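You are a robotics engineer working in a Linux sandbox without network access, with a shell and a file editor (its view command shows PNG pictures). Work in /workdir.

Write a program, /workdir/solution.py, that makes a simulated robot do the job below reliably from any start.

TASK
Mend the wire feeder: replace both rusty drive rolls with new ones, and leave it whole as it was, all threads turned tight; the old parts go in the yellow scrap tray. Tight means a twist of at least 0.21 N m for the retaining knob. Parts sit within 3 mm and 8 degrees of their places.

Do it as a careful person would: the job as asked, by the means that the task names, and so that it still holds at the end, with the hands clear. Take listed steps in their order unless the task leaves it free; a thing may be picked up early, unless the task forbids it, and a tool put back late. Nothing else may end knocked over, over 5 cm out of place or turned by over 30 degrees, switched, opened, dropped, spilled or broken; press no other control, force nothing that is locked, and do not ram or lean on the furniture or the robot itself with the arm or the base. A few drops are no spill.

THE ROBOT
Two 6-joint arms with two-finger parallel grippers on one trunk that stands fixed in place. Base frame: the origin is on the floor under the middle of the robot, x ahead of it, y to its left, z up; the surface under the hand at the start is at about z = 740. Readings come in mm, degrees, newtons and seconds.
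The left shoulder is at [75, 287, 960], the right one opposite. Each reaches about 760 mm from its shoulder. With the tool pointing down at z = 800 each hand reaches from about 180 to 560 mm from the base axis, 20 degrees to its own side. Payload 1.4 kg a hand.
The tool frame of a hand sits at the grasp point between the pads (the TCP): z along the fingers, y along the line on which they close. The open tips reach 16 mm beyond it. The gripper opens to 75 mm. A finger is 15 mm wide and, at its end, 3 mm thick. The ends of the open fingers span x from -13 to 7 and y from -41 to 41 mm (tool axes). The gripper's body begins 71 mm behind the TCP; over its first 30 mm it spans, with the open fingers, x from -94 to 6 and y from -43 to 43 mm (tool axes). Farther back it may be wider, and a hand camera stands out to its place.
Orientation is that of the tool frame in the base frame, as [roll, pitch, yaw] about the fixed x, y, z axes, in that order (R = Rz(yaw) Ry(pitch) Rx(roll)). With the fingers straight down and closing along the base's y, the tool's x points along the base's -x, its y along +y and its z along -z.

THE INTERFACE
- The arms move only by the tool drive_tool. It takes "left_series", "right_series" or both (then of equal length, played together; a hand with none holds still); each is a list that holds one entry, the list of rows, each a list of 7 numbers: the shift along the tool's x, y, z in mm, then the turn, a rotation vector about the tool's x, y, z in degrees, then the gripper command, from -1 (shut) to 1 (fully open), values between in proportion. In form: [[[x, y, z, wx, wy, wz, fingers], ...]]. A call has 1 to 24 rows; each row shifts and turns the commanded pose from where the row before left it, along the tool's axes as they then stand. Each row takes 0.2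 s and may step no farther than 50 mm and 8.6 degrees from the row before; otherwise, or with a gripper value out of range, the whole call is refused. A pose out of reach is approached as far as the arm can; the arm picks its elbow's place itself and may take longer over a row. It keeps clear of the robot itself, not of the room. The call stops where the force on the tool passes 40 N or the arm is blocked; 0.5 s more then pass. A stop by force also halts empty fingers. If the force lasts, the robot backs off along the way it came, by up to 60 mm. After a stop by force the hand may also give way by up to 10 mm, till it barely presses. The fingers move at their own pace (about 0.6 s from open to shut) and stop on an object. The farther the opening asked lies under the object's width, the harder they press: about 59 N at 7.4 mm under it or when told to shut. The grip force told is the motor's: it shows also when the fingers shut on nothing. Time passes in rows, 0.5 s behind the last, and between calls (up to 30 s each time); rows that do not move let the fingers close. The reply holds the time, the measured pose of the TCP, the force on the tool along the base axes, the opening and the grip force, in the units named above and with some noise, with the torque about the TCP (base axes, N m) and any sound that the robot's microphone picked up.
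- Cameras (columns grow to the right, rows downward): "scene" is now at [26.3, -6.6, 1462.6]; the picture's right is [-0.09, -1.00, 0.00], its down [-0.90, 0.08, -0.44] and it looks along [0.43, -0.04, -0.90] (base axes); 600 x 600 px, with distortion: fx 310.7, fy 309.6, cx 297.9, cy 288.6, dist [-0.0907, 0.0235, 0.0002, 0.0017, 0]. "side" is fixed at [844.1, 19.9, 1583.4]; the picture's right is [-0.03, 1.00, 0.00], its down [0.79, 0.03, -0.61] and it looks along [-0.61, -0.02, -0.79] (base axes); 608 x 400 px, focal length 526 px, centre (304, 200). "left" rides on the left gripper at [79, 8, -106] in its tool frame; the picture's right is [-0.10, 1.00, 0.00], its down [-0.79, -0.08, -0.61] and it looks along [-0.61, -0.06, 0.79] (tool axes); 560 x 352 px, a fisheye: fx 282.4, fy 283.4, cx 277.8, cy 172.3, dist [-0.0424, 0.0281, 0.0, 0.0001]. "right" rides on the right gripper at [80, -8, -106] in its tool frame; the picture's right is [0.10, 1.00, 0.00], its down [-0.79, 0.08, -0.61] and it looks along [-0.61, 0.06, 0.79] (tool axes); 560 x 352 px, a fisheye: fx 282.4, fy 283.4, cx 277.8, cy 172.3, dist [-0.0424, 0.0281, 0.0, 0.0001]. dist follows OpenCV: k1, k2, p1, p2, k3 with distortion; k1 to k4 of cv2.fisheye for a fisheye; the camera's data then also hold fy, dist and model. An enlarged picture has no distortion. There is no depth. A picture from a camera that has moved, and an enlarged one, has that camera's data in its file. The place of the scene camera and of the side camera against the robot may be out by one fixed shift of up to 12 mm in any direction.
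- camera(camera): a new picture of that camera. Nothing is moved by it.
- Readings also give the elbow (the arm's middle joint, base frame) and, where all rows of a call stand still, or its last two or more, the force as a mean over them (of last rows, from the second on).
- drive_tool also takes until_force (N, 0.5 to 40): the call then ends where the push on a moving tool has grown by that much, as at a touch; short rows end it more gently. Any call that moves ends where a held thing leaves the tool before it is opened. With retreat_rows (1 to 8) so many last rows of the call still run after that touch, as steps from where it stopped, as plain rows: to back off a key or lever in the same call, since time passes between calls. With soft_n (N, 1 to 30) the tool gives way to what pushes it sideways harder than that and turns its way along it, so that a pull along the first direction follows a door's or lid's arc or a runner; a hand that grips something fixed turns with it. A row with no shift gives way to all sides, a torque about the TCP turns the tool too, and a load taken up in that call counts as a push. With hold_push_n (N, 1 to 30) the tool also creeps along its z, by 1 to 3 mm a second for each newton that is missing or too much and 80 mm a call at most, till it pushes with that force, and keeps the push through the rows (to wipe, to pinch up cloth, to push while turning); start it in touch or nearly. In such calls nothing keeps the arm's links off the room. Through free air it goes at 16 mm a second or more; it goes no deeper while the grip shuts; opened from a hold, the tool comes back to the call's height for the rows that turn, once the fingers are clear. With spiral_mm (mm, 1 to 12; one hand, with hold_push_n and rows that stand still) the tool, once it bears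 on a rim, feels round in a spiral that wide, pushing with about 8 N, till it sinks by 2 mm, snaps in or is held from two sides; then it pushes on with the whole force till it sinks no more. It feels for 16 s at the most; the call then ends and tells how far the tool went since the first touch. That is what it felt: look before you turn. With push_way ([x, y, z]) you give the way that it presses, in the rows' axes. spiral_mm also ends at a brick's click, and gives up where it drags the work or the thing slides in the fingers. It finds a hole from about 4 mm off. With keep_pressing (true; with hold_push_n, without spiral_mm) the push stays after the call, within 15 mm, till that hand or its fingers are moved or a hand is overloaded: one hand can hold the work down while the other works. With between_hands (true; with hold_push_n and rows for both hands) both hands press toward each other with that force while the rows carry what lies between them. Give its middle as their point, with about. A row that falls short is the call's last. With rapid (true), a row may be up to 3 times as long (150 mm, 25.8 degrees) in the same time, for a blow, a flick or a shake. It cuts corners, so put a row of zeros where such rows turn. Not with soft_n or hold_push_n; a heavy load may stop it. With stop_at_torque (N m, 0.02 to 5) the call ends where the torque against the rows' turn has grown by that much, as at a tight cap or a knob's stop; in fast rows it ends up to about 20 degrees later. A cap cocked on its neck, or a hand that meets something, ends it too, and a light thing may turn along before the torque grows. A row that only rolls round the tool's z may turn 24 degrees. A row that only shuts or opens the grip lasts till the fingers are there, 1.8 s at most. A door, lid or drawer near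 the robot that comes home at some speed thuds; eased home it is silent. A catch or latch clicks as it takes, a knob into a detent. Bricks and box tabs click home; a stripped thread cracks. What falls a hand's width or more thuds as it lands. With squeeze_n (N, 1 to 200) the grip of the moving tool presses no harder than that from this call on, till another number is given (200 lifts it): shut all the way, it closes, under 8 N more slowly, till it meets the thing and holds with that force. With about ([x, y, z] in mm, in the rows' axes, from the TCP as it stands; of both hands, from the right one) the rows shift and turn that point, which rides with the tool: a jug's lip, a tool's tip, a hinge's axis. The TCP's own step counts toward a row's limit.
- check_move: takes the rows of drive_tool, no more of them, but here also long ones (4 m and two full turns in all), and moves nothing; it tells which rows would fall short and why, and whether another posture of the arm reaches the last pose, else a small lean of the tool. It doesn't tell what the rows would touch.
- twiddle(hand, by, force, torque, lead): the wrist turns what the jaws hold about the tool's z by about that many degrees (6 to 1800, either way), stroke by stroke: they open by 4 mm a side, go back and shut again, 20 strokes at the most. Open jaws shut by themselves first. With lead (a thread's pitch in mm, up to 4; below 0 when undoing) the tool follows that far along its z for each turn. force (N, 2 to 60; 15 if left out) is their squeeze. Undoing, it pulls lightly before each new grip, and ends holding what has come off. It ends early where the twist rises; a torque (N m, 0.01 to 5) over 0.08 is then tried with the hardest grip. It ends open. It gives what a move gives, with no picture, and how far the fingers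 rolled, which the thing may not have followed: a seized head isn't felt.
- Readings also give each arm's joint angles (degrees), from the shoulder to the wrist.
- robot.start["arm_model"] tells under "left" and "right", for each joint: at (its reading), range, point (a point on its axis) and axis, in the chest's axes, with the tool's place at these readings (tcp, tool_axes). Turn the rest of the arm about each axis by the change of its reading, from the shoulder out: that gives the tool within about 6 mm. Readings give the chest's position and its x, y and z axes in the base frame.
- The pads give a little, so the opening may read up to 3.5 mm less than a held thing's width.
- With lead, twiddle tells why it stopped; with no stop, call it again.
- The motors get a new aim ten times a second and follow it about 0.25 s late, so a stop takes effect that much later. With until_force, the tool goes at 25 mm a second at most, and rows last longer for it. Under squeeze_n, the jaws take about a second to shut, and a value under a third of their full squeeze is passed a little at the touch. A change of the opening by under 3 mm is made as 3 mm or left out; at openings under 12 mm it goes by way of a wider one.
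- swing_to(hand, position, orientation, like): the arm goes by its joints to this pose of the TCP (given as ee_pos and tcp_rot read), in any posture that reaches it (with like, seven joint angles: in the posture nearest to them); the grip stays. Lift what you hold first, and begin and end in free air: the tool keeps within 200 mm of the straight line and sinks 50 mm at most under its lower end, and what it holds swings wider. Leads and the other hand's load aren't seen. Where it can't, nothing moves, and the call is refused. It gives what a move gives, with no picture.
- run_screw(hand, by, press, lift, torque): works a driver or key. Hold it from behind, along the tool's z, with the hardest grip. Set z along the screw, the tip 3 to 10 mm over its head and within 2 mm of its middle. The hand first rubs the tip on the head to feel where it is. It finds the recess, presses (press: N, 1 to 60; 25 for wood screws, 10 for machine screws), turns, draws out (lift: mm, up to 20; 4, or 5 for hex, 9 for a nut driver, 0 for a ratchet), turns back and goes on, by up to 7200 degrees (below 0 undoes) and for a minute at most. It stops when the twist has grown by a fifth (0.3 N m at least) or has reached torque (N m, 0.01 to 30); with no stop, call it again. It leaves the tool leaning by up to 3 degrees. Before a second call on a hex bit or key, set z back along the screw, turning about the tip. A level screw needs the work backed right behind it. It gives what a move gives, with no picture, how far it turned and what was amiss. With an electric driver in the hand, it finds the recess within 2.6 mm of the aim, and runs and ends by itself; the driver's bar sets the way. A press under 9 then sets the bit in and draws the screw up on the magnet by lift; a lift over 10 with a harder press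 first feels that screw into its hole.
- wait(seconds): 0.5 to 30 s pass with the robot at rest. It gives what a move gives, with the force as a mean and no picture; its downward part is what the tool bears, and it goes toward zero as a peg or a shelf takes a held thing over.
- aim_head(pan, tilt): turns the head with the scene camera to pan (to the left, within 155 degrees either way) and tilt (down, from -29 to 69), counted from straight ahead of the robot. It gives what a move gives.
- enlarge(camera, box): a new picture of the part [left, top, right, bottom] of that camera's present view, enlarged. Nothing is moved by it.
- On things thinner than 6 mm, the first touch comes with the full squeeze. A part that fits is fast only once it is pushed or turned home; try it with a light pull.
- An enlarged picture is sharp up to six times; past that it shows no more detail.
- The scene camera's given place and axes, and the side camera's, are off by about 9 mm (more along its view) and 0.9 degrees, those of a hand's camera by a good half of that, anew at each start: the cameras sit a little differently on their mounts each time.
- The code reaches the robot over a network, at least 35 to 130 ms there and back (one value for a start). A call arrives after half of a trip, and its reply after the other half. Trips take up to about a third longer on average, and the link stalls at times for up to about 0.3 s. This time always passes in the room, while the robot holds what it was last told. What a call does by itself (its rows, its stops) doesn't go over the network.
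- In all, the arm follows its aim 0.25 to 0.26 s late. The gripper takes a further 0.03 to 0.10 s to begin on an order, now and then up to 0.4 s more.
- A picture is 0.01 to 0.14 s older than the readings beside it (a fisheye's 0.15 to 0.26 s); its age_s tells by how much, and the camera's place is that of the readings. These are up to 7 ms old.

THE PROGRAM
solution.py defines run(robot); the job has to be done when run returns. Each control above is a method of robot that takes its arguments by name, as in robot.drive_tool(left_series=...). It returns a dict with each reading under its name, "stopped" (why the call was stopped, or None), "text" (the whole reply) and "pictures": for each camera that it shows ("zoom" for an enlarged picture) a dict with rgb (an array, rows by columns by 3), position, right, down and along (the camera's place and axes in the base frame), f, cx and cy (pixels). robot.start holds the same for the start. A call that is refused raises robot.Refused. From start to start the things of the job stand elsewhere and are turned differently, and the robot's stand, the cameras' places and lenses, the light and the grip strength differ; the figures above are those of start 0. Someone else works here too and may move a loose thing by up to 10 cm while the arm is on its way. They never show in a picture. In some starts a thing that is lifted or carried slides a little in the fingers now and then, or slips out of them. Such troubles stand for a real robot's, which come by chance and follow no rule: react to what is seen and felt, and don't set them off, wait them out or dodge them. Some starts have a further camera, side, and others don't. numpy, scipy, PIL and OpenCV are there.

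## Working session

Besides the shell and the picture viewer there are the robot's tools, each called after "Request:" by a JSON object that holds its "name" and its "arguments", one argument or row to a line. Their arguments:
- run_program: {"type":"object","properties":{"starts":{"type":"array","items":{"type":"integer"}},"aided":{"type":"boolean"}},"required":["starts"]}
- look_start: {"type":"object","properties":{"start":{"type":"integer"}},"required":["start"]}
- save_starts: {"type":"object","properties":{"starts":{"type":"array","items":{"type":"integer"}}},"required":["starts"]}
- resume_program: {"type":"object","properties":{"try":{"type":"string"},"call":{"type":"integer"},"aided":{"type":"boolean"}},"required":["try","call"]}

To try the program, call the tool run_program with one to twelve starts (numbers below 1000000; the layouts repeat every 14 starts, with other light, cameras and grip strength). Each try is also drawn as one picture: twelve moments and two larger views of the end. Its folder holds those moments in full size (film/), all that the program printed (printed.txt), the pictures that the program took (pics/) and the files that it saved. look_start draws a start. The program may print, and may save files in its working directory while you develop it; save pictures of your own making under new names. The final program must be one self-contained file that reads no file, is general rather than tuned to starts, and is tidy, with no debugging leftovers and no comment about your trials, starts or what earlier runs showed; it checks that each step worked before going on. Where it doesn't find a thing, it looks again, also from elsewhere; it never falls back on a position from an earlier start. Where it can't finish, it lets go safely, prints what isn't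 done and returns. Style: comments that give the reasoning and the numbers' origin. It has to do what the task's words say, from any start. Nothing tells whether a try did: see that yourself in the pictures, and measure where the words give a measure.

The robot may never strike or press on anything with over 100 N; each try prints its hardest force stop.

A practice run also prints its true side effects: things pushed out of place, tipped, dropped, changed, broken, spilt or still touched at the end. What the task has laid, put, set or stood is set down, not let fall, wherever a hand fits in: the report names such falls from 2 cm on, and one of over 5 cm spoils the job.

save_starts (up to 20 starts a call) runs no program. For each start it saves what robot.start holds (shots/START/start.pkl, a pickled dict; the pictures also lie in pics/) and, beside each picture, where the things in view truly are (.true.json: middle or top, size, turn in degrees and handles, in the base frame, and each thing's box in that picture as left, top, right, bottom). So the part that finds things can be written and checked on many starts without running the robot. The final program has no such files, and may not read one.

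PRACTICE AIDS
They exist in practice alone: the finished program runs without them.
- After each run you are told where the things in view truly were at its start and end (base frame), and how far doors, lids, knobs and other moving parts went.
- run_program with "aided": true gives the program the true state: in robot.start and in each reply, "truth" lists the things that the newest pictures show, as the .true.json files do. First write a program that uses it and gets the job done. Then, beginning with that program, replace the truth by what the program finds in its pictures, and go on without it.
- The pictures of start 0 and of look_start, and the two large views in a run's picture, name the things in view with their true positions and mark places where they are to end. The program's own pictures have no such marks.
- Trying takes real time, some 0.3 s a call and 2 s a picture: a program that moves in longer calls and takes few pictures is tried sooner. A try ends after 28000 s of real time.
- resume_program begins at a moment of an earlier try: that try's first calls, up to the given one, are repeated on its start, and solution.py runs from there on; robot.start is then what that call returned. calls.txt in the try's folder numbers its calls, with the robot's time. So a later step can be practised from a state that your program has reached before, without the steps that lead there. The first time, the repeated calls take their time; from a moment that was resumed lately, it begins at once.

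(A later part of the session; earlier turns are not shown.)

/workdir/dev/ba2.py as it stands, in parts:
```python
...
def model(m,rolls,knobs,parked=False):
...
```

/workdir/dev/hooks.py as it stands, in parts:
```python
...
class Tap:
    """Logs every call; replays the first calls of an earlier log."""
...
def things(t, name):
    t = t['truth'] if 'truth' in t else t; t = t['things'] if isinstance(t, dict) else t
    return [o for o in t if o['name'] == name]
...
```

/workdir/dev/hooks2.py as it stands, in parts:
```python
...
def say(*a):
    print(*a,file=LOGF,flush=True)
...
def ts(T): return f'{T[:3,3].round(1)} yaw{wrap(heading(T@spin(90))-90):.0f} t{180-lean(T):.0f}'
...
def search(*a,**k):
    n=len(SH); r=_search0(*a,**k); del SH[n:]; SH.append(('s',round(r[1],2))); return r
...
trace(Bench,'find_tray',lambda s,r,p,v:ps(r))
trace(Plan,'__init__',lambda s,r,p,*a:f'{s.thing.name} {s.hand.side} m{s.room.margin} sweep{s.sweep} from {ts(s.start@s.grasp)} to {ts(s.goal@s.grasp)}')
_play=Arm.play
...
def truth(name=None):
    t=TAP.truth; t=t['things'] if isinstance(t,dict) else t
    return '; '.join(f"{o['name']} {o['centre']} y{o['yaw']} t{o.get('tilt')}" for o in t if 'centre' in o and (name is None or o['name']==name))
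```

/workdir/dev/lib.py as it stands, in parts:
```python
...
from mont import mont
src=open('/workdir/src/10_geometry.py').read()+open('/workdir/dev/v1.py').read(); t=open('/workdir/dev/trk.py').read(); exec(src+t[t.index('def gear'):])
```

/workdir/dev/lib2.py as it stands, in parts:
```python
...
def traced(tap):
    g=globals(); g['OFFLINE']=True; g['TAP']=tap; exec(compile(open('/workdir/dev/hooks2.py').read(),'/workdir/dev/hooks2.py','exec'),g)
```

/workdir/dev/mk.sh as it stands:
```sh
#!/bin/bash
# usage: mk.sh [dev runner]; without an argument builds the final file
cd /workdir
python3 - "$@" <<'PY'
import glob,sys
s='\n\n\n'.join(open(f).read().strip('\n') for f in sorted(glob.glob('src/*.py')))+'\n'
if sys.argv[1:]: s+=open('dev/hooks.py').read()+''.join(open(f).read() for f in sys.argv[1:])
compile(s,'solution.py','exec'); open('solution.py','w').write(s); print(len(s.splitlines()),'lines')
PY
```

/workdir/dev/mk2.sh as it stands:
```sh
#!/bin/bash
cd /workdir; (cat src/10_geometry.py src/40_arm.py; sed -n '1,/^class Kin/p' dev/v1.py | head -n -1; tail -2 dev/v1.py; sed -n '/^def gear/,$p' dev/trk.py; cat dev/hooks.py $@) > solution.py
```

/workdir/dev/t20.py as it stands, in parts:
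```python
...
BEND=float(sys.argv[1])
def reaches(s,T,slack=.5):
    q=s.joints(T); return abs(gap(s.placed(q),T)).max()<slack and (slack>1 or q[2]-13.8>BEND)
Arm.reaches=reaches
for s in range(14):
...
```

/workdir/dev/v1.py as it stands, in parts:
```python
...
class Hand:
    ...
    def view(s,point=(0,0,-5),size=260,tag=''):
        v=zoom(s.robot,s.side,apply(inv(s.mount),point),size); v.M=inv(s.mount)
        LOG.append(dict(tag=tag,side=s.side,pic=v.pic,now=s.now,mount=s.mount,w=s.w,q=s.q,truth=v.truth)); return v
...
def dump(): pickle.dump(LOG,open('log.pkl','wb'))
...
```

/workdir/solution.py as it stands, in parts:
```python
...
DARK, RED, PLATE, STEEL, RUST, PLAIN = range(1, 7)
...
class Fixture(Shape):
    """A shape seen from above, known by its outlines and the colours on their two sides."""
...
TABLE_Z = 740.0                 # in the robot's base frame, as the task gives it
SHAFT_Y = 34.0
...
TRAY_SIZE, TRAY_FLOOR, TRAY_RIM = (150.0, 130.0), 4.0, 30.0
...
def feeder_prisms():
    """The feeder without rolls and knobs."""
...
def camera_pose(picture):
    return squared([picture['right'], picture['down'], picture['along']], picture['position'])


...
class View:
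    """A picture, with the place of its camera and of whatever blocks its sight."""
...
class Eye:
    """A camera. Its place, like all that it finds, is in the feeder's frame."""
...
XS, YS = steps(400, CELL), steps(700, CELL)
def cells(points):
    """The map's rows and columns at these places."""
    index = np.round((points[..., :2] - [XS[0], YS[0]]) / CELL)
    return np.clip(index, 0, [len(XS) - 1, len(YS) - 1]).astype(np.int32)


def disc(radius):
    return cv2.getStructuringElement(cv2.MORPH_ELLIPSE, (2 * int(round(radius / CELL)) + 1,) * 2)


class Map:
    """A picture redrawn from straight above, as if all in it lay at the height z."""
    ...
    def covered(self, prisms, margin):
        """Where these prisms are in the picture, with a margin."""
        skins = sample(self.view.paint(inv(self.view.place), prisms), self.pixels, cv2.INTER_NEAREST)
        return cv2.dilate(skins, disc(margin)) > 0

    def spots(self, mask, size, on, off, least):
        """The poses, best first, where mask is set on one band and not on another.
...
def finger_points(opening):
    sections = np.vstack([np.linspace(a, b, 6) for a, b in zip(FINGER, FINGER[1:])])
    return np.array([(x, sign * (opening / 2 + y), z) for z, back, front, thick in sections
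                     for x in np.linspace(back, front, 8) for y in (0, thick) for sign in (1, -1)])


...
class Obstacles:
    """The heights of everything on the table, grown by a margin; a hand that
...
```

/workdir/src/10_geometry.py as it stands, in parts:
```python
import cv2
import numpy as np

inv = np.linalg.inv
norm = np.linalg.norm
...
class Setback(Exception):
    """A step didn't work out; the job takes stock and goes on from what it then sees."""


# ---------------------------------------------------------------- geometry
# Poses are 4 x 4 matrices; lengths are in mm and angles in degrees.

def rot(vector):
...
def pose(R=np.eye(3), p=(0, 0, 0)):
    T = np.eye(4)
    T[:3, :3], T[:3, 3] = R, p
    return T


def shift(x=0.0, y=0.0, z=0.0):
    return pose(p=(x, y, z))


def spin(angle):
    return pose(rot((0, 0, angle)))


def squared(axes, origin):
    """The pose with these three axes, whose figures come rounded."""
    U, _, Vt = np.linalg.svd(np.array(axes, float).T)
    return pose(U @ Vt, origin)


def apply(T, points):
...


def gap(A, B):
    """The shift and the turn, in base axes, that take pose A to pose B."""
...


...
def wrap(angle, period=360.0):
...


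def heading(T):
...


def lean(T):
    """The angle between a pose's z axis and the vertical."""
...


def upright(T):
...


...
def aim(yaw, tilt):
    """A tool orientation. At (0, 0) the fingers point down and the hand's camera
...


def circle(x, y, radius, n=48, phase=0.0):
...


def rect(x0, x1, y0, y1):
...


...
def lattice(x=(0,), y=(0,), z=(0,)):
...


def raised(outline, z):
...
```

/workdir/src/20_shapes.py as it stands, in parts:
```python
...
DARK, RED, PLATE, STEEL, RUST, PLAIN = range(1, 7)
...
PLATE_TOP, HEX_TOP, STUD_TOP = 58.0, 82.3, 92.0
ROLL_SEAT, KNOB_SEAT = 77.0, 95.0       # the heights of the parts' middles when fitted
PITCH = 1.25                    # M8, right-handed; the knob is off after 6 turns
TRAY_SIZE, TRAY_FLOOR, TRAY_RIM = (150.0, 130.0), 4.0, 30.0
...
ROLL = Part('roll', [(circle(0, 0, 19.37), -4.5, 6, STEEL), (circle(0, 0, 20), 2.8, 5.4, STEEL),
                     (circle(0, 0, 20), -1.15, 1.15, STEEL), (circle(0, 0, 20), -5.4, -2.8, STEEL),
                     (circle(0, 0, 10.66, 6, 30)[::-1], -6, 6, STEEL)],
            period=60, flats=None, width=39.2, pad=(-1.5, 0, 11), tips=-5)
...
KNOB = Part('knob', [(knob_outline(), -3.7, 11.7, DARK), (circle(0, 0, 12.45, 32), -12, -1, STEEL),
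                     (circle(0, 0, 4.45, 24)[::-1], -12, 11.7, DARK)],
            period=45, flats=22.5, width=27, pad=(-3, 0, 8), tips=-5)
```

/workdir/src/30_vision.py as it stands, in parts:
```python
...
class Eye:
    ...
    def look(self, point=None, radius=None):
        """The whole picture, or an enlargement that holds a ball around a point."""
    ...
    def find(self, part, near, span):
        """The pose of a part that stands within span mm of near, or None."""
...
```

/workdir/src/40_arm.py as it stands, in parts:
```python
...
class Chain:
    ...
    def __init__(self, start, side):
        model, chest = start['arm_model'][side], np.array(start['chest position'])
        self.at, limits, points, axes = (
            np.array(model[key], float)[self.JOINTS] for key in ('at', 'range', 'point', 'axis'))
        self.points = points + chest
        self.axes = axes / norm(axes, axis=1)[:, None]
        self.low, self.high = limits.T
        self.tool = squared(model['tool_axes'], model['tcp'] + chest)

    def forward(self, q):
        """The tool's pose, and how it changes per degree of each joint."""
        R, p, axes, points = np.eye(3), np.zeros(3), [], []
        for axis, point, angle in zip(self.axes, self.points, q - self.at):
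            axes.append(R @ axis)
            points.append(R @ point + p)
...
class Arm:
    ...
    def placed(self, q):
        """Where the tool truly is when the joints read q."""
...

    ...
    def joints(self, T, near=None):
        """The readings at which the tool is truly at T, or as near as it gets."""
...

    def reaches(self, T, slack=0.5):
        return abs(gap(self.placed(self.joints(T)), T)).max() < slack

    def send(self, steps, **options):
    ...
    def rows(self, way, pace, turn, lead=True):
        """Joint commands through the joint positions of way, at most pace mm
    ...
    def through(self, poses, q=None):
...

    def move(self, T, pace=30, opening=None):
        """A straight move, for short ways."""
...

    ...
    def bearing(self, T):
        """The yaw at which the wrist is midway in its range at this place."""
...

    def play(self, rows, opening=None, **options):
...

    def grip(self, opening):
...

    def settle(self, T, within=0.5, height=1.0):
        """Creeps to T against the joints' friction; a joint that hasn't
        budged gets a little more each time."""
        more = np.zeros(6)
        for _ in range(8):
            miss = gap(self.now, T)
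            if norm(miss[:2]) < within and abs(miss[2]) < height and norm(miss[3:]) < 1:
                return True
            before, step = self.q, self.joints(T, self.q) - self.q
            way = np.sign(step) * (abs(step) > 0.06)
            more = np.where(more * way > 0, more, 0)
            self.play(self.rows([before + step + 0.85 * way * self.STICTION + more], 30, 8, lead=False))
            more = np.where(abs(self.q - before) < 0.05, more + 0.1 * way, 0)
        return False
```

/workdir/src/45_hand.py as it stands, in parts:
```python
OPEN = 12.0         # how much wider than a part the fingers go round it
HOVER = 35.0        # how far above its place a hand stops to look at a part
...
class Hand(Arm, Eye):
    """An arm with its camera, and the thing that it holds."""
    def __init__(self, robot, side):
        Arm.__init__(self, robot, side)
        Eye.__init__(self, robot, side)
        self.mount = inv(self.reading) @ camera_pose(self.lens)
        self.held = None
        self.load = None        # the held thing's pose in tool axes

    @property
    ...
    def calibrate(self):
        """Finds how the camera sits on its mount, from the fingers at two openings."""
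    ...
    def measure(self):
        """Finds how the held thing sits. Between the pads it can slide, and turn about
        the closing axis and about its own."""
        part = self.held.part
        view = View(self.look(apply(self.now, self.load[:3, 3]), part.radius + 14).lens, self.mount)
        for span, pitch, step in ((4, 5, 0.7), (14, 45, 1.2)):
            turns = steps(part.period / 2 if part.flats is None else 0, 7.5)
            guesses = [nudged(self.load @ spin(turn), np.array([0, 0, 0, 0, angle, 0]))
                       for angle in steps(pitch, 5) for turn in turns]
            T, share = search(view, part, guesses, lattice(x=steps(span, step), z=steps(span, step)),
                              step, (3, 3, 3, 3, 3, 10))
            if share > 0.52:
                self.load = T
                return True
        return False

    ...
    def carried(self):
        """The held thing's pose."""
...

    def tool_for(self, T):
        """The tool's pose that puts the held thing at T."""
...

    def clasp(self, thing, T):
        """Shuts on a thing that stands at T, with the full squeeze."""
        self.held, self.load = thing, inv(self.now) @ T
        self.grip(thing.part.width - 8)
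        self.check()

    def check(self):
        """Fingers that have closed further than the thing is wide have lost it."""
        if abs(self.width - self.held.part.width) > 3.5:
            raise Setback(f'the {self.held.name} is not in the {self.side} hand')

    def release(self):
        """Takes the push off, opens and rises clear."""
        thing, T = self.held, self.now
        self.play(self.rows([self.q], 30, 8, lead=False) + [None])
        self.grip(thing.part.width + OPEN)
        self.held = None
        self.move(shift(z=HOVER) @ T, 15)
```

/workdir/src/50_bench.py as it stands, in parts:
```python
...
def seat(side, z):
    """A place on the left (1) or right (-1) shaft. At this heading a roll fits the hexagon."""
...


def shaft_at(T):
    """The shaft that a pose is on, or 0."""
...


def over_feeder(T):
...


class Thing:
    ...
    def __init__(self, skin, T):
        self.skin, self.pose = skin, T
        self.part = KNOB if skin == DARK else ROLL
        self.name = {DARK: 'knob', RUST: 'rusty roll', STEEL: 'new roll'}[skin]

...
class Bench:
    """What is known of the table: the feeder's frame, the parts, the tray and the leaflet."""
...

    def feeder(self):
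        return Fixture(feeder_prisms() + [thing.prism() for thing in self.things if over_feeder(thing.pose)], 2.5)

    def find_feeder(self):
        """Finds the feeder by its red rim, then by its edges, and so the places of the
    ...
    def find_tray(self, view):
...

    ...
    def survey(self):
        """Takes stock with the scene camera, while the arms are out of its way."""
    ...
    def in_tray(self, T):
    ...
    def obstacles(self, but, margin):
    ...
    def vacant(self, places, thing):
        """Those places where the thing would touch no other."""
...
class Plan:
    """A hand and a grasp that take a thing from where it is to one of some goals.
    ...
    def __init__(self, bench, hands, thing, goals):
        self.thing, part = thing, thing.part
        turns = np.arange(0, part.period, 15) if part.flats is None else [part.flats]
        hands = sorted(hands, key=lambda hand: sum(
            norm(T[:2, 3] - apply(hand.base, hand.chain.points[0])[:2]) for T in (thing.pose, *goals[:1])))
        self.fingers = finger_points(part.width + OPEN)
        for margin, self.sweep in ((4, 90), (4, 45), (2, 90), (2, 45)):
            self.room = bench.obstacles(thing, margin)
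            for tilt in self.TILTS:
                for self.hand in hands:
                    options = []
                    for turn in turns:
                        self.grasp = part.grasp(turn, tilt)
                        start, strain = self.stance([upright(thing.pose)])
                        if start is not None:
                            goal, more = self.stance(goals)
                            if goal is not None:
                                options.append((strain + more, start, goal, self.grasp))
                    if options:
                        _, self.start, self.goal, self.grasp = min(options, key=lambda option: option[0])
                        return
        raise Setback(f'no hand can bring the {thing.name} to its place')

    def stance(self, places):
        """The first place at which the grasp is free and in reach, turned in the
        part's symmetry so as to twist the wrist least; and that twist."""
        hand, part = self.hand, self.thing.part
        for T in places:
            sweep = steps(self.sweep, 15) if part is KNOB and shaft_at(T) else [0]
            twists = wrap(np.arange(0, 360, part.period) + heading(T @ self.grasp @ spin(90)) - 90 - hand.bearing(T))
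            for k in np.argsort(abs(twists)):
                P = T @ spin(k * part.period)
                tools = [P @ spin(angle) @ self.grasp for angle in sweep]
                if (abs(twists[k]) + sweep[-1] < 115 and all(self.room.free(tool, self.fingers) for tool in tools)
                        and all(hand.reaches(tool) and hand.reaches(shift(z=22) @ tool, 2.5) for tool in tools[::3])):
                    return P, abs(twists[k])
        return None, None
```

```bash
cd /workdir; python3 - <<'EOF'
p='src/40_arm.py'; s=open(p).read()
s=s.replace("""        self.tool = squared(model['tool_axes'], model['tcp'] + chest)
""","""        self.tool = squared(model['tool_axes'], model['tcp'] + chest)
        # The elbow's reading with the arm stretched out. Near it the joints have to
        # race for a small move of the tool, and overshoot, so it is never sent there.
        upper, lower = np.diff(self.points[1:4, ::2], axis=0)
        self.straight = self.at[2] - np.degrees(np.arccos(upper @ lower / norm(upper) / norm(lower)))
        self.low[2] = self.straight + 14
""")
s=s.replace("""    def reaches(self, T, slack=0.5):
        return abs(gap(self.placed(self.joints(T)), T)).max() < slack
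""","""    def reaches(self, T, bend=0, slack=0.5):
        \"\"\"Whether the tool gets to T with the elbow still bent by so many degrees.\"\"\"
        if norm(T[:3, 3] - apply(self.base, self.chain.points[1])) > 700:
            return False
        q = self.joints(T)
        return q[2] + self.errors[2] > self.chain.straight + bend and abs(gap(self.placed(q), T)).max() < slack
""")
open(p,'w').write(s)

p='src/45_hand.py'; s=open(p).read()
s=s.replace("if share > 0.52:","if share > 0.5:")
open(p,'w').write(s)

p='src/50_bench.py'; s=open(p).read()
s=s.replace("""        self.skin, self.pose = skin, T
""","""        self.skin, self.pose = skin, T
        self.tight = False
""")
s=s.replace("""    def feeder(self):""","""    def fitted(self, part, side):
        return next((thing for thing in self.things if thing.part is part and shaft_at(thing.pose) == side), None)

    def loose(self, skin):
        return [thing for thing in self.things if thing.skin == skin and not shaft_at(thing.pose)]

    def feeder(self):""")
s=s.replace("for margin, self.sweep in ((4, 90), (4, 45), (2, 90), (2, 45)):","for margin, self.sweep, self.bend in ((4, 90, 35), (4, 45, 35), (2, 45, 35), (2, 45, 22)):")
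s=s.replace("""                        and all(hand.reaches(tool) and hand.reaches(shift(z=22) @ tool, 2.5) for tool in tools[::3])):""",
"""                        and all(hand.reaches(tool, self.bend) and hand.reaches(shift(z=22) @ tool, slack=2.5)
                                for tool in tools[::3])):""")
open(p,'w').write(s)
EOF
cat > src/60_job.py <<'EOF'
# ---------------------------------------------------------------- the job

SIDES = {1: 'left', -1: 'right'}
THREAD = 6 * PITCH      # how far above its seat a knob meets the thread
# Twice the 0.21 N m asked for, and under a third of what the thread is known to bear.
TWIST = 0.42
TWIST_RISE = 0.021      # N m for each degree that the hand is sent on once the knob is seated


class Job:

    def __init__(self, robot):
        self.robot = robot
        self.hands = [Hand(robot, side) for side in SIDES.values()]
        self.bench = Bench(robot)

    def prepare(self):
        """Finds the feeder, and has each hand learn where it truly is against it."""
        self.withdraw(*self.hands)
        self.bench.find_feeder()
        self.bench.survey()
        for hand in self.hands:
            hand.base = self.bench.base
        for hand in self.hands[::-1]:
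            for station in ((300, 330, 880, 20), (250, 450, 880, 40), (300, 250, 900, -20)):
                self.go(hand, hand.station(*station))
                if hand.calibrate():
                    break
            else:
                raise Setback(f'the {hand.side} camera does not show its fingers')
            for turn, back in ((0, 60), (-30, 90), (30, 40)):
                self.go(hand, spin(hand.bearing(np.eye(4)) + turn) @ shift(-back, 0, 200) @ aim(0, 15), 60)
                if hand.fix(self.bench.feeder(), 45):
                    break
            else:
                raise Setback(f'the {hand.side} camera does not show the feeder')
        # The hands tell better than the scene camera where the robot's platform is.
        self.bench.base = shift(*np.mean([hand.errors[6:] for hand in self.hands], axis=0)) @ self.bench.base

    # ---- getting about

    def travel(self, hand, T, opening=None):
        known = self.bench.base is not None
        hand.travel(T, opening, [self.bench.obstacles(None, margin) for margin in (20, 8, 0) if known])

    def withdraw(self, *hands):
        """Sends hands out to their own sides, clear of each other and of the scene camera's view."""
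        for hand in hands:
            T = hand.station(200, 540, 960, 50)
            if norm(gap(hand.now, T)[:3]) > 60:
                self.travel(hand, T)

    def go(self, hand, T, opening=None):
        """Only one hand at a time is over the table."""
        self.withdraw(*(other for other in self.hands if other is not hand))
        self.travel(hand, T, opening)

    def fix(self, hand):
        if over_feeder(hand.now) and not hand.fix(self.bench.feeder()):
            raise Setback(f'the {hand.side} camera does not show the feeder')

    # ---- picking up and setting down

    def approach(self, thing, goals):
        """Hovers over a thing till it is seen where the plan has it."""
        for _ in range(4):
            plan = Plan(self.bench, self.hands, thing, goals)
            hand = plan.hand
            self.go(hand, shift(z=HOVER) @ plan.start @ plan.grasp, thing.part.width + OPEN)
            self.fix(hand)
            seen = hand.find(thing.part, plan.start, 6 if shaft_at(plan.start) else 20)
            if seen is None:
                raise Setback(f'the {thing.name} is not where it was')
            step = gap(plan.start, seen)
            thing.pose = shift(*seen[:2, 3], thing.pose[2, 3]) @ spin(heading(seen))
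            if norm(step[:2]) < 8 and abs(step[5]) < 8:
                plan.start = seen
                return plan
        raise Setback(f'the {thing.name} is seen in a new place each time')

    def reach_round(self, hand, T):
        hand.move(shift(z=20) @ T)
        hand.settle(shift(z=20) @ T, 1.5, 3)
        hand.move(T, 10)
        hand.settle(T, 1.2)

    def pick(self, thing, goals):
        plan = self.approach(thing, goals)
        hand, tool = plan.hand, plan.start @ plan.grasp
        self.reach_round(hand, tool)
        hand.clasp(thing, plan.start)
        self.bench.things.remove(thing)
        hand.move(shift(z=HOVER) @ tool, 6)
        hand.check()
        return plan

    def bring(self, hand, T):
        """Carries the held thing to T, and sees how it now sits in the hand."""
        self.go(hand, hand.tool_for(T))
        hand.check()
        self.fix(hand)
        if not hand.measure():
            raise Setback(f'the {hand.held.name} is not seen in the hand')

    def let_go(self, hand, T):
        hand.held.pose = T
        self.bench.things.append(hand.held)
        hand.release()

    def set_down(self, hand, T):
        self.bring(hand, shift(z=HOVER) @ T)
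        hand.move(hand.tool_for(shift(z=8) @ T), 15)
        free = hand.force[2]
        for depth in (5, 11, 17, 23):
            hand.move(hand.tool_for(shift(z=-depth) @ T), 4)
            hand.check()
            if hand.force[2] > free + 5 or hand.carried[2, 3] > T[2, 3] - depth + 5:
                break
        self.let_go(hand, shift(*hand.carried[:2, 3], T[2, 3]) @ spin(heading(hand.carried)))

    def line_up(self, hand, T):
        """Holds the part at T, just over a shaft, to within the play that it has there."""
        self.bring(hand, shift(z=20) @ T)
        hand.move(hand.tool_for(T), 10)
        self.fix(hand)
        hand.settle(hand.tool_for(T), 0.6, 1.5)
        hand.check()

    # ---- the rolls

    def tray_places(self, roll):
        if self.bench.tray is None:
            raise Setback('the tray is not to be seen')
        return self.bench.vacant([self.bench.tray @ shift(x, y, TRAY_FLOOR + ROLL.half)
                                  for y in (0, 18, -18) for x in (30, -30, 0)], roll)

    def scrap(self, roll):
        plan = self.pick(roll, self.tray_places(roll))
        hand = plan.hand
        tool = hand.tool_for(plan.goal)
        self.go(hand, shift(*tool[:2, 3], 160) @ spin(heading(tool @ spin(90)) - 90) @ shift(-60) @ aim(0, 5))
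        hand.check()
        tray = self.bench.find_tray(hand.look())
        if tray is None or norm(gap(tray, self.bench.tray)[:2]) > 20:
            raise Setback('the tray is not where it was')
        self.set_down(hand, plan.goal)

    def fit_roll(self, roll, side):
        plan = self.pick(roll, [seat(side, ROLL_SEAT)])
        hand, T = plan.hand, plan.goal
        # Straight down first; a roll that sits on the hexagon is rocked and turned a little.
        wiggles = [np.eye(4)] + [spin(60 * k) @ shift(1.5) @ spin(7 * (-1) ** k - 60 * k) for k in range(6)]
        for _ in range(3):
            self.line_up(hand, shift(z=HEX_TOP + ROLL.half + 3 - ROLL_SEAT) @ T)
            for wiggle in wiggles:
                for _ in range(3):
                    before = hand.carried[2, 3]
                    hand.move(hand.tool_for(shift(z=max(before - 10 - ROLL_SEAT, -6)) @ T @ wiggle), 4)
                    hand.check()
                    if hand.carried[2, 3] > before - 2:
                        break
                if hand.carried[2, 3] < ROLL_SEAT + 3:
                    self.let_go(hand, T)
                    self.inspect(hand, roll, T)
                    return
            hand.move(shift(z=25) @ hand.now, 6)
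        raise Setback('the roll does not go on')

    def inspect(self, hand, thing, T):
        self.fix(hand)
        seen = hand.find(thing.part, T, 6)
        if seen is None or norm(gap(seen, T)[:3]) > 2.5 or lean(seen) > 5:
            raise Setback(f'the {thing.name} is not seen on its seat')

    # ---- the knobs

    def take_off(self, knob):
        """Unscrews a knob and stands it on the feeder's plate."""
        side = shaft_at(knob.pose)
        plan = self.approach(knob, self.bench.vacant([shift(-33, s * 72, PLATE_TOP + KNOB.half)
                                                      for s in (side, -side)], knob))
        hand, grasp, sweep = plan.hand, plan.grasp, plan.sweep
        K = seat(side, plan.start[2, 3]) @ spin(heading(plan.start))
        hand.swivel(shift(z=HOVER) @ K, grasp, 0, -sweep)
        self.reach_round(hand, K @ spin(-sweep) @ grasp)
        hand.held, hand.load, lead = knob, inv(grasp), np.zeros(3)
        for _ in range(int(9 * 180 / sweep)):
            before = hand.carried[2, 3]
            lead += 0.6 * gap(hand.carried, K)[:3]
            hand.swivel(K, grasp, -sweep, sweep, (2, 12), KNOB.width - 8)
            hand.check()
            if hand.carried[2, 3] > before + 3:
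                hand.move(shift(z=16) @ hand.now, 8)
                if hand.carried[2, 3] > before + 10:
                    break
            K = shift(z=PITCH * sweep / 180) @ K
            hand.swivel(shift(*lead) @ K, grasp, sweep, -sweep, (2, 0), KNOB.width + OPEN)
        else:
            raise Setback('the knob does not come off')
        self.bench.things.remove(knob)
        self.set_down(hand, plan.goal)

    def fit_knob(self, knob, side):
        plan = self.pick(knob, [seat(side, KNOB_SEAT)])
        hand, sweep = plan.hand, plan.sweep
        K = shift(z=THREAD) @ plan.goal
        for _ in range(4):
            self.line_up(hand, shift(z=5) @ K @ spin(sweep))
            hand.move(hand.tool_for(shift(z=-6) @ K @ spin(sweep)), 4)
            hand.swivel(K, inv(hand.load), sweep, -sweep, (-6, -7), turn=12)
            # A knob that has taken the thread stays where it is under a light pull.
            before = hand.carried[2, 3]
            hand.move(shift(z=7) @ hand.now, 4)
            hand.check()
            if hand.carried[2, 3] < before + 3:
                break
        else:
            raise Setback('the knob does not take the thread')
        knob.pose = K = shift(z=-PITCH * sweep / 180) @ K
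        self.bench.things.append(knob)
        hand.relax()
        hand.swivel(K, plan.grasp, -sweep, sweep, opening=KNOB.width + OPEN)
        self.screw_down(plan, K, 5 * 360 - 4 * sweep)

    def tighten(self, knob):
        """Goes on with a knob that is on its thread."""
        plan = self.approach(knob, [knob.pose])
        K = seat(shaft_at(knob.pose), plan.start[2, 3]) @ spin(heading(plan.start))
        plan.hand.swivel(shift(z=HOVER) @ K, plan.grasp, 0, plan.sweep)
        self.reach_round(plan.hand, K @ spin(plan.sweep) @ plan.grasp)
        self.screw_down(plan, K, 0)

    def screw_down(self, plan, K, free):
        """Turns a knob till it is tight: in whole strokes for the free degrees, then in
        steps so small that the twist can't rise much past its aim in one of them."""
        hand, knob, grasp, sweep = plan.hand, plan.thing, plan.grasp, plan.sweep
        hand.held, hand.load, lead = knob, inv(grasp), np.zeros(3)
        readings, twist = [], 0.0
        for _ in range(int(8 * 180 / sweep)):
            lead += 0.6 * gap(hand.carried, K)[:3]
            angle = sweep
            while angle > -sweep and not knob.tight:
                step = min(angle + sweep, max(free, np.clip((TWIST - twist) / TWIST_RISE, 2, 15)))
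                hand.swivel(K, grasp, angle, angle - step, (-1, -1), KNOB.width - 8)
                hand.check()
                angle, free = angle - step, free - step
                readings.append(hand.torque[2])
                # The wrist's own friction is what was read while the knob ran free.
                twist = readings[-1] - np.clip(np.median(readings), 0, 0.15)
                knob.tight = twist > TWIST - 0.05
                if twist > 0.1:
                    free = 0
            if knob.tight:
                break
            K = shift(z=max(-PITCH * sweep / 180, KNOB_SEAT - K[2, 3])) @ K
            hand.swivel(shift(*lead) @ K, grasp, -sweep, sweep, opening=KNOB.width + OPEN)
        else:
            raise Setback('the knob does not get tight')
        knob.pose = seat(shaft_at(K), KNOB_SEAT) @ spin(heading(hand.carried))
        hand.release()
        self.inspect(hand, knob, knob.pose)

    # ---- the whole

    def steps(self):
        """What is still to do, in the leaflet's order: words, and the step where it can be taken."""
        bench = self.bench
        knobs, rolls = ({side: bench.fitted(part, side) for side in SIDES} for part in (KNOB, ROLL))
        new = {side: bool(roll) and roll.skin == STEEL for side, roll in rolls.items()}
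        for side, name in SIDES.items():
            if knobs[side] and not new[side]:
                yield f'taking the {name} knob off', partial(self.take_off, knobs[side])
        for side, name in SIDES.items():
            if rolls[side] and not new[side]:
                yield f'scrapping the {name} rusty roll', not knobs[side] and partial(self.scrap, rolls[side])
        for roll in bench.loose(RUST):
            if not bench.in_tray(roll.pose):
                yield 'scrapping a loose rusty roll', partial(self.scrap, roll)
        for side, name in SIDES.items():
            if not new[side]:
                spare = not rolls[side] and max(bench.loose(STEEL), key=lambda t: side * t.pose[1, 3], default=None)
                yield f'fitting the {name} new roll', spare and partial(self.fit_roll, spare, side)
        for side, name in SIDES.items():
            if knobs[side] and new[side]:
                if not knobs[side].tight:
                    yield f'tightening the {name} knob', partial(self.tighten, knobs[side])
            else:
                spare = new[side] and max(bench.loose(DARK), key=lambda t: side * t.pose[1, 3], default=None)
                yield f'fitting the {name} knob', spare and partial(self.fit_knob, spare, side)

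    def recover(self):
        """Frees the hands and takes stock."""
        for hand in self.hands:
            if hand.held:
                hand.release()
        self.withdraw(*self.hands)
        self.bench.survey()

    def attempt(self, words, step):
        try:
            step()
            return True
        except (Setback, self.robot.Refused) as setback:
            print(f'Setback in {words}: {setback}.')
            return False

    def mend(self):
        failures = Counter()
        while True:
            words, step = next(((w, s) for w, s in self.steps() if s and failures[w] < 3), (None, None))
            if step is None:
                return
            if not self.attempt(words, step):
                failures[words] += 1
                self.attempt('taking stock', self.recover)


def run(robot):
    job = Job(robot)
    if job.attempt('finding the feeder', job.prepare):
        job.mend()
    job.attempt('clearing the hands', job.recover)
    left = [words for words, _ in job.steps()]
    print('Not done: ' + '; '.join(left) + '.' if left else 'Both rolls are replaced and both knobs are tight.')
EOF
python3 - <<'EOF'
p='/workdir/src/45_hand.py'; s=open(p).read()
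s=s.replace('''        self.held, self.load = thing, inv(self.now) @ T
        self.grip(thing.part.width - 8)
        self.check()
''','''        self.held, self.load = thing, inv(self.now) @ T
        self.grip(thing.part.width - 8)
        self.check()

    def swivel(self, K, grasp, start, end, heights=(0, 0), opening=None, turn=25):
        """Sets the fingers, and takes a grasp round the axis of K from one angle and height to another."""
        shares = np.linspace(0, 1, int(np.ceil(abs(end - start) / (0.91 * turn))) + 1)[1:]
        way = self.through([K @ shift(z=np.interp(share, (0, 1), heights)) @ spin(start + (end - start) * share) @ grasp
                            for share in shares])
        first = [] if opening in (None, self.opening) else [None]
        self.play(first + self.rows(way, 100, turn), opening, rapid=True)
''')
s=s.replace('''        self.play(self.rows([self.q], 30, 8, lead=False) + [None])
        self.grip''','''        self.relax()
        self.grip''')
open(p,'w').write(s)
p='/workdir/src/40_arm.py'; s=open(p).read()
s=s.replace('''    def settle(self''','''    def relax(self):
        """Sends the arm to where it is, which takes off whatever it presses with."""
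        self.play(self.rows([self.q], 30, 8, lead=False) + [None])

    def settle(self''')
open(p,'w').write(s)
p='/workdir/src/10_geometry.py'; s=open(p).read()
s=s.replace("import cv2\n","from collections import Counter\nfrom functools import partial\n\nimport cv2\n",1)
open(p,'w').write(s)
EOF
cat > dev/main.py <<'EOF'

# ---- checkpoints and truth
import copy
def _save(job,tag):
    class P(pickle.Pickler):
        def persistent_id(s,o):
            return 'robot' if o is job.robot else 'KNOB' if o is KNOB else 'ROLL' if o is ROLL else None
        def reducer_override(s,o):
            if isinstance(o,type) and o.__name__ in ('Job','Hand','Bench','Eye','Thing','Chain'): return (str,(o.__name__,))
            return NotImplemented
    def flat(o):
        if o is job.robot: return ('@robot',)
        if o is KNOB or o is ROLL: return ('@part',o.name.upper())
        if isinstance(o,(Job,Hand,Bench,Eye,Thing,Chain,View)): return ('@obj',type(o).__name__,id(o),{k:flat(v) for k,v in o.__dict__.items()})
        if isinstance(o,list): return [flat(v) for v in o]
        return o
    pickle.dump(flat(job),open(f'state_{TAP.n}.pkl','wb'))
def _load(path,robot):
    seen={}
    def un(o):
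        if isinstance(o,tuple) and o and isinstance(o[0],str):
            if o[0]=='@robot': return robot
            if o[0]=='@part': return globals()[o[1]]
            if o[0]=='@obj':
                if o[2] not in seen:
                    x=seen[o[2]]=object.__new__(globals()[o[1]]); x.__dict__.update({k:un(v) for k,v in o[3].items()})
                return seen[o[2]]
        if isinstance(o,list): return [un(v) for v in o]
        return o
    return un(pickle.load(open(path,'rb')))
_attempt=Job.attempt
def attempt(s,words,step):
    say(f'===== [{TAP.n}] {words}'); _save(s,words); t0=time.time()
    def st():
        try: step()
        except Exception as e:
            import traceback; say('!!!!! SETBACK',repr(e),[f.name for f in traceback.extract_tb(e.__traceback__) if f.name not in('g','st','play')]); raise
    r=_attempt(s,words,st)
    if 'truth' in TAP.__dict__: say('TRUTH',truth())
    return r
Job.attempt=attempt
_line=Job.line_up
def line_up(s,hand,T):
    _line(s,hand,T)
    if 'truth' in TAP.__dict__: say('LINED',truth('retaining knob' if hand.held.part is KNOB else 'drive roll'))
Job.line_up=line_up
_run=run
RESUME=None
def run(robot):
    global TAP
    TAP=Tap(robot)
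    if not RESUME: return _run(TAP)
    job=_load(f'/workdir/runs/{RESUME[0]}/state_{RESUME[1]}.pkl',TAP); TAP.n=RESUME[1]
    _J=Job.__new__
    Job.__init__=lambda s,r:s.__dict__.update(job.__dict__); Job.prepare=RESUME[2] if RESUME[2:] else (lambda s:None)
    _run(TAP)
EOF
dev/mk.sh dev/hooks2.py dev/main.py; cd dev; sed -i 's/^def reaches/def reaches_/; s/^Arm.reaches=reaches//' t20.py; python3 t20.py 0
```

```text
1627 lines
0 l t10 b69>88 | r t10 b69>88 | r t10 b51>105 | r t10 b70>113 | l t10 b122>71 | r t10 b94>70 | l t10 b88>69 | r t10 b88>69 0.2 tray [374.0, -261.0]
1 l t10 b52>75 | r t10 b52>75 | r t15 b41>74 | r t10 b54>67 | l t10 b119>54 | l t15 b73>40 | l t10 b75>52 | r t10 b75>52 0.3 tray [510.0, -286.0]
2 l t20 b53>75 s45 | r t15 b41>67 s45 | r t25 b39>109 | r t15 b43>90 | l t30 b65>73 m2 s45 | l t25 b122>39 | l t20 b75>53 s45 | r t15 b67>41 s45 2.7 tray [446.0, -227.0]
3 l t10 b64>83 | l t10 b46>50 | r t25 b45>127 | r t10 b37>113 | l t10 b86>65 | r t10 b76>37 | l t10 b83>64 | l t10 b50>46 1.8 tray [364.0, -262.0]
4 l t10 b53>74 | l t10 b37>46 | l t30 b88>41 | r t25 b34>96 | l t10 b59>55 | l t10 b45>40 | l t10 b74>53 | l t10 b46>37 3.0 tray [476.0, -163.0]
5 l t10 b79>96 | r t10 b55>78 | r t15 b42>129 | r t10 b57>112 | l t10 b69>81 | l t10 b125>66 | l t10 b96>79 | r t10 b78>55 0.5 tray [329.0, -214.0]
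6 l t10 b72>89 | l t10 b60>64 | l t20 b88>40 | r t20 b43>113 | l t10 b98>74 | l t10 b39>61 | l t10 b89>72 | l t10 b64>60 1.4 tray [397.0, -158.0]
7 l t10 b70>89 | r t10 b92>108 | r t10 b79>126 | r t10 b93>134 | l t10 b125>71 | l t10 b139>48 | l t10 b89>70 | r t10 b108>92 0.2 tray [292.0, -318.0]
8 l t10 b82>99 | r t10 b82>99 | r t10 b66>120 | r t10 b84>123 | l t10 b90>84 | l t10 b122>66 | l t10 b99>82 | r t10 b99>82 0.2 tray [327.0, -331.0]
9 l t10 b99>114 | l t10 b88>90 | l t10 b101>60 | r t10 b56>133 | l t10 b106>101 | l t10 b136>90 | l t10 b114>99 | l t10 b90>88 0.2 tray [246.0, -158.0]
10 l t10 b87>103 | l t10 b76>79 | l t20 b101>44 | r t10 b38>115 | l t10 b88>88 | l t10 b133>77 | l t10 b103>87 | l t10 b79>76 1.0 tray [338.0, -197.0]
11 r t10 b60>65 | r t10 b72>89 | r t10 b61>88 | r t10 b74>89 | l t20 b95>44 | r t20 b44>87 | r t10 b65>60 | r t10 b89>72 0.5 tray [426.0, -428.0]
12 l t10 b52>75 | r t10 b52>75 | r t15 b40>98 | r t10 b54>100 | l t10 b110>54 | l t20 b70>47 | l t10 b75>52 | r t10 b75>52 0.4 tray [424.0, -306.0]
13 r t10 b60>64 | r t10 b72>89 | r t10 b61>79 | r t10 b74>94 | l t20 b85>43 | r t10 b73>74 | r t10 b64>60 | r t10 b89>72 0.3 tray [434.0, -425.0]
```

```bash
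cd /workdir; cat > src/50_bench.py <<'EOF'
# ---------------------------------------------------------------- what stands where

def seat(side, z):
    """A place on the left (1) or right (-1) shaft. At this heading a roll fits the hexagon."""
    return shift(0, side * SHAFT_Y, z)


def shaft_at(T):
    """The shaft that a pose is on, or 0."""
    return int(np.sign(T[1, 3])) if T is not None and norm([T[0, 3], abs(T[1, 3]) - SHAFT_Y]) < 5 else 0


def over_feeder(T):
    return -61 < T[0, 3] < 102 and abs(T[1, 3]) < 122


class Thing:
    """A knob (DARK), a rusty roll (RUST) or a new one (STEEL). It has no pose
    while it is carried, or while its place isn't known."""

    def __init__(self, skin, T=None):
        self.skin, self.pose = skin, T
        self.part = KNOB if skin == DARK else ROLL
        self.name = {DARK: 'knob', RUST: 'rusty roll', STEEL: 'new roll'}[skin]
        self.carried = self.tight = False

    def prism(self):
        x, y, z = self.pose[:3, 3]
        if self.skin == RUST:
            return circle(x, y, 19.9), z - 5.5, z + 5.5, RUST
        return circle(x, y, self.part.radius + 0.5, 16), z - self.part.half, z + self.part.half + 1, PLAIN


class Bench:
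    """What is known of the table: the feeder's frame, the parts, the tray and the leaflet."""

    def __init__(self, robot):
        self.robot, self.head = robot, Eye(robot, 'scene')
        self.base = self.tray = None
        self.wall = np.zeros((len(XS), len(YS)), bool)
        self.things = [Thing(skin, T) for side in (1, -1) for skin, T in (
            (RUST, seat(side, ROLL_SEAT)), (DARK, seat(side, KNOB_SEAT)), (STEEL, None))]

    def standing(self, but=None):
        return [thing for thing in self.things if thing.pose is not None and thing is not but]

    def fitted(self, part, side):
        return next((thing for thing in self.things if thing.part is part and shaft_at(thing.pose) == side), None)

    def loose(self, skin):
        return [thing for thing in self.things if thing.skin == skin and not shaft_at(thing.pose)]

    def feeder(self):
        return Fixture(feeder_prisms() + [thing.prism() for thing in self.standing() if over_feeder(thing.pose)], 2.5)

    def find_feeder(self):
        """Finds the feeder by its red rim, then by its edges, and so the places of the
        scene camera and the robot in its frame."""
        frame = shift(-400, 0, -TABLE_Z)    # centres the map on the arms' range
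        for pan, tilt in ((0, 62), (0, 50), (25, 58), (-25, 58)):
            self.robot.aim_head(pan=pan, tilt=tilt)
            picture = self.robot.camera(camera='scene')['pictures']['scene']
            self.head.place = frame @ camera_pose(picture)
            top = Map(View(picture, self.head.place), 52)
            for rim in top.spots(top.red, (163, 244), (-9, 0), (-35, -22), 0.3)[:3]:
                # The rim looks the same turned round; its middle is 20.5 mm behind the shafts.
                guesses = [rim @ spin(way + turn) @ shift(-20.5, 0, -52) for way in (0, 180) for turn in (-3, 0, 3)]
                T, share = search(self.head.look(rim[:3, 3], 165), self.feeder(), guesses,
                                  lattice(steps(18, 3), steps(18, 3), steps(30, 15)), 3, (20, 20, 20, .7, .7, 5))
                if share > 0.6:
                    self.head.place = inv(T) @ self.head.place
                    self.base = inv(shift(*T[:2, 3]) @ spin(heading(T))) @ frame
                    return
        raise Setback('the feeder is not to be seen')

    def find_tray(self, view):
        top = Map(view, TRAY_RIM / 2)
        found = top.spots(top.yellow, TRAY_SIZE, (-25, 0), (10, 22), 0.45)
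        return shift(z=-TRAY_RIM / 2) @ found[0] if found else None

    def find_wall(self, view):
        """All that is big and not in front of the shafts, but for the feeder, counts as the leaflet."""
        top = Map(view, 0)
        rest = top.odd & ~top.covered(feeder_prisms(), 8) & (XS[:, None] > 0)
        return cv2.morphologyEx(rest.astype(np.uint8), cv2.MORPH_OPEN, disc(32)) > 0

    def missing(self, skin):
        return [thing for thing in self.things if thing.skin == skin and thing.pose is None and not thing.carried]

    def find_parts(self, eye, view):
        """Looks for the missing parts on the table and in the tray: round spots
        of their colours that prove to have their shape when enlarged."""
        top = Map(view, 10)
        taken = top.bulk | top.covered(feeder_prisms(), 0) | (XS[:, None] < -200) | (abs(YS) > 600)
        for skin, mask, radius in ((RUST, top.brown, 20), (DARK, top.dark, 15), (STEEL, top.odd & ~top.brown, 20)):
            for T in top.spots(mask, radius, (-9, -2), (7, 13), 0.4):
                if (self.missing(skin) and not taken[tuple(cells(T[:3, 3]))]
                        and all(norm(gap(T, thing.pose)[:2]) > 20 for thing in self.standing())):
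                    thing = self.missing(skin)[0]
                    z = (TRAY_FLOOR if self.in_tray(T) else 0) + thing.part.half
                    T = eye.find(thing.part, shift(*T[:2, 3], z), 12)
                    if T is not None:
                        thing.pose = shift(*T[:2, 3], z) @ spin(heading(T))

    def survey(self):
        """Takes stock with the scene camera, while the arms are out of its way."""
        view = self.head.look()
        self.tray, self.wall = self.find_tray(view), self.find_wall(view)
        for thing in self.standing():
            if not over_feeder(thing.pose):
                thing.pose = None
        self.find_parts(self.head, view)

    def in_tray(self, T):
        return (T is not None and self.tray is not None
                and (abs((inv(self.tray) @ T)[:2, 3]) < np.array(TRAY_SIZE) / 2 - 10).all())

    def obstacles(self, but, margin):
        prisms = feeder_prisms() + [thing.prism() for thing in self.standing(but)]
        # The robot's own platform, as measured in the side camera's pictures.
        prisms.append((apply(self.base, raised(rect(-200, 152, -410, 410), 0))[:, :2], 0, 920 - TABLE_Z, PLAIN))
        if self.tray is not None:
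            a, b = np.array(TRAY_SIZE) / 2
            for wall in (rect(-a, a, b - 4, b), rect(-a, a, -b, 4 - b), rect(a - 4, a, -b, b), rect(-a, 4 - a, -b, b)):
                prisms.append((apply(self.tray, raised(wall, 0))[:, :2], 0, TRAY_RIM, PLAIN))
        return Obstacles(prisms, self.wall, margin)

    def vacant(self, places, thing):
        """Those places where the thing would touch no other."""
        return [T for T in places if all(norm(gap(T, other.pose)[:2]) > thing.part.radius + other.part.radius + 4
                                         for other in self.standing(thing))]

    def tray_places(self, roll):
        if self.tray is None:
            raise Setback('the tray is not to be seen')
        return self.vacant([self.tray @ shift(x, y, TRAY_FLOOR + ROLL.half)
                            for y in (0, 18, -18) for x in (30, -30, 0)], roll)

    def plate_places(self, knob, side):
        """The plate's two bare front corners, where a knob is out of the way but at hand."""
        return self.vacant([shift(-33, s * 72, PLATE_TOP + KNOB.half) for s in (side, -side)], knob)

    def table_places(self, thing):
        """Bare places on the table, those in front of the feeder first."""
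        points = lattice(steps(200, 40), steps(280, 40), [thing.part.half])
        points = points[self.obstacles(thing, 40).near[tuple(cells(points).T)] == 0]
        places = [shift(*p) for p in sorted(points, key=lambda p: norm(p[:2] - (-110, 0)))]
        return [T for T in places if not self.in_tray(T)]


# ---------------------------------------------------------------- choosing a grasp

class Plan:
    """A hand and a grasp that take a thing from where it is to one of some goals.

    Tilt 10 comes first: there the last joint stands upright, and turns the tool by
    itself. More tilt reaches further; less keeps the camera off the robot's platform.
    A knob on its stud also needs room to be turned by sweep either way.
    """

    TILTS = (10, 15, 5, 20, 0, 25, 30, -10, -20)

    def __init__(self, bench, hands, thing, goals):
        self.thing, part = thing, thing.part
        if thing.carried:
            choices = [(hand, [hand.grasp]) for hand in hands if hand.held is thing]
        else:
            hands = sorted(hands, key=lambda hand: sum(
                norm(T[:2, 3] - apply(hand.base, hand.chain.points[0])[:2]) for T in (thing.pose, *goals[:1])))
            turns = np.arange(0, part.period, 15) if part.flats is None else [part.flats]
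            choices = [(hand, [part.grasp(turn, tilt) for turn in turns]) for tilt in self.TILTS for hand in hands]
        self.fingers = finger_points(part.width + OPEN)
        for margin, self.sweep, self.bend in ((4, 90, 35), (4, 45, 35), (2, 45, 35), (2, 45, 22)):
            self.room = bench.obstacles(thing, margin)
            for self.hand, grasps in choices:
                options = []
                for self.grasp in grasps:
                    start, strain = (None, 0) if thing.carried else self.stance([upright(thing.pose)])
                    if strain is not None:
                        goal, more = self.stance(goals)
                        if goal is not None:
                            options.append((strain + more, start, goal, self.grasp))
                if options:
                    _, self.start, self.goal, self.grasp = min(options, key=lambda option: option[0])
                    return
        raise OutOfReach(f'no hand can bring the {thing.name} to its place')

    def stance(self, places):
        """The first place at which the grasp is free and in reach, turned in the
        part's symmetry so as to twist the wrist least; and that twist."""
        hand, part = self.hand, self.thing.part
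        for T in places:
            sweep = steps(self.sweep, 15) if part is KNOB and shaft_at(T) else [0]
            twists = wrap(np.arange(0, 360, part.period) + heading(T @ self.grasp @ spin(90)) - 90 - hand.bearing(T))
            for k in np.argsort(abs(twists)):
                P = T @ spin(k * part.period)
                tools = [P @ spin(angle) @ self.grasp for angle in sweep]
                if (abs(twists[k]) + sweep[-1] < 115 and all(self.room.free(tool, self.fingers) for tool in tools)
                        and all(hand.reaches(tool, self.bend) and hand.reaches(shift(z=22) @ tool, slack=2.5)
                                for tool in tools[::3])):
                    return P, abs(twists[k])
        return None, None
EOF
python3 - <<'EOF'
p='/workdir/src/10_geometry.py'; s=open(p).read()
s=s.replace('''then sees."""
''','''then sees."""


class OutOfReach(Setback):
    """No grasp serves both where a thing is and where it is to go."""
''',1)
open(p,'w').write(s)

p='/workdir/src/45_hand.py'; s=open(p).read()
s=s.replace('''        self.load = None        # the held thing's pose in tool axes
''','''        self.grasp = None       # the tool's pose in the held thing's axes, as planned
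        self.load = None        # the held thing's pose in tool axes, as seen
''')
s=s.replace('''        self.held, self.load = thing, inv(self.now) @ T
        self.grip(thing.part.width - 8)
        self.check()
''','''        self.held, self.load = thing, inv(self.now) @ T
        self.grip(thing.part.width - 8)
        self.check()
''')
s=s.replace('''    def check(self):
        """Fingers that have closed further than the thing is wide have lost it."""
        if abs(self.width - self.held.part.width) > 3.5:
''','''    def holds(self):
        """Fingers that have closed further than the thing is wide have lost it."""
        return abs(self.width - self.held.part.width) < 3.5

    def check(self):
        if not self.holds():
''')
s=s.replace("        self.held = None\n        self.move(shift(z=HOVER)","        self.held, thing.carried = None, False\n        self.move(shift(z=HOVER)")
open(p,'w').write(s)

p='/workdir/src/60_job.py'; s=open(p).read()
def rep(a,b,n=1):
    global s
    assert s.count(a)>=1,a
    s=s.replace(a,b)
rep('''            if seen is None:
                raise Setback(f'the {thing.name} is not where it was')
''','''            if seen is None:
                if not shaft_at(thing.pose):
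                    thing.pose = None
                raise Setback(f'the {thing.name} is not where it was')
''')
rep(s[s.index("    def pick(self"):s.index("    def bring(self")],'''    def pick(self, thing, goals):
        """Gets a thing into a hand that can take it to one of the goals. Where no
        hand reaches both ends, it changes hands on the table."""
        if thing.pose is None and not thing.carried:
            raise Setback(f'the {thing.name} is not to be found')
        try:
            plan = Plan(self.bench, self.hands, thing, goals)
        except OutOfReach:
            plan = self.pick(thing, [self.halfway(thing, goals)])
            self.set_down(plan.hand, plan.goal)
        if not thing.carried:
            plan = self.approach(thing, goals)
            hand, tool = plan.hand, plan.start @ plan.grasp
            self.reach_round(hand, tool)
            hand.clasp(thing, plan.start)
            thing.pose, thing.carried, hand.grasp = None, True, plan.grasp
            hand.move(shift(z=HOVER) @ tool, 6)
            hand.check()
        return plan

    def halfway(self, thing, goals):
        """A place on the table to which one hand can take a thing, and from which one can take it on."""
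        for T in self.bench.table_places(thing)[:12]:
            with suppress(OutOfReach):
                Plan(self.bench, self.hands, thing, [T])
                Plan(self.bench, self.hands, Thing(thing.skin, T), goals)
                return T
        raise Setback(f'no hand can bring the {thing.name} to its place')

''')
rep('''        hand.held.pose = T
        self.bench.things.append(hand.held)
        hand.release()''','''        hand.held.pose = T
        hand.release()''')
rep(s[s.index("    def tray_places(self"):s.index("    def scrap(self")],'')
rep("self.pick(roll, self.tray_places(roll))","self.pick(roll, self.bench.tray_places(roll))")
rep('''        plan = self.approach(knob, self.bench.vacant([shift(-33, s * 72, PLATE_TOP + KNOB.half)
                                                      for s in (side, -side)], knob))''','''        plan = self.approach(knob, self.bench.plate_places(knob, side) + self.bench.table_places(knob)[:6])''')
rep('''        self.bench.things.remove(knob)
''','''        knob.pose, knob.carried, knob.tight, hand.grasp = None, True, False, grasp
''')
rep('''        knob.pose = K = shift(z=-PITCH * sweep / 180) @ K
        self.bench.things.append(knob)
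''','''        K = shift(z=-PITCH * sweep / 180) @ K
        knob.pose, knob.carried = K, False
''')
rep('''                spare = not rolls[side] and max(bench.loose(STEEL), key=lambda t: side * t.pose[1, 3], default=None)
''','''                spare = not rolls[side] and self.nearest(STEEL, side)
''')
rep('''                spare = new[side] and max(bench.loose(DARK), key=lambda t: side * t.pose[1, 3], default=None)
''','''                spare = new[side] and self.nearest(DARK, side)
''')
rep('''    def steps(self):''','''    def nearest(self, skin, side):
        """The loose thing to take for a side: one that is in a hand, else the one furthest that way."""
        return max(self.bench.loose(skin), key=lambda thing: (
            thing.carried, -np.inf if thing.pose is None else side * thing.pose[1, 3]))

    def steps(self):''')
rep('''        for hand in self.hands:
            if hand.held:
                hand.release()
        self.withdraw(*self.hands)
        self.bench.survey()
''','''        for hand in self.hands:
            if hand.held and not (hand.held.carried and hand.holds()):
                hand.release()
        self.withdraw(*self.hands)
        self.bench.survey()

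    def unload(self, but=None):
        """Stands what the hands still carry on the table."""
        for hand in self.hands:
            if hand.held and hand.held is not but:
                self.set_down(hand, Plan(self.bench, self.hands, hand.held, self.bench.table_places(hand.held)).goal)
''')
rep('''            if not self.attempt(words, step):
''','''            if not self.attempt(words, lambda: (self.unload(but=step.args[0]), step())):
''')
rep('''    job.attempt('clearing the hands', job.recover)
''','''        job.attempt('emptying the hands', job.unload)
        job.attempt('clearing the hands', job.recover)
''')
rep('''        for roll in bench.loose(RUST):
            if not bench.in_tray(roll.pose):
                yield 'scrapping a loose rusty roll', partial(self.scrap, roll)
''','')
rep('''        for side, name in SIDES.items():
            if rolls[side] and not new[side]:
''','''        for roll in bench.loose(RUST):
            if not bench.in_tray(roll.pose):
                yield 'scrapping a loose rusty roll', partial(self.scrap, roll)
        for side, name in SIDES.items():
            if rolls[side] and not new[side]:
''')
open(p,'w').write(s)
p='/workdir/src/10_geometry.py'; s=open(p).read()
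s=s.replace("from functools","from contextlib import suppress\nfrom functools",1)
open(p,'w').write(s)
p='/workdir/dev/hooks2.py'; s=open(p).read()
s=s.replace("from {ts(s.start@s.grasp)}","from {None if s.start is None else ts(s.start@s.grasp)}")
open(p,'w').write(s)
EOF
dev/mk.sh dev/hooks2.py dev/main.py; python3 -m pyflakes solution.py 2>&1 | head
```

```text
1689 lines
python3.13: No module named pyflakes
```

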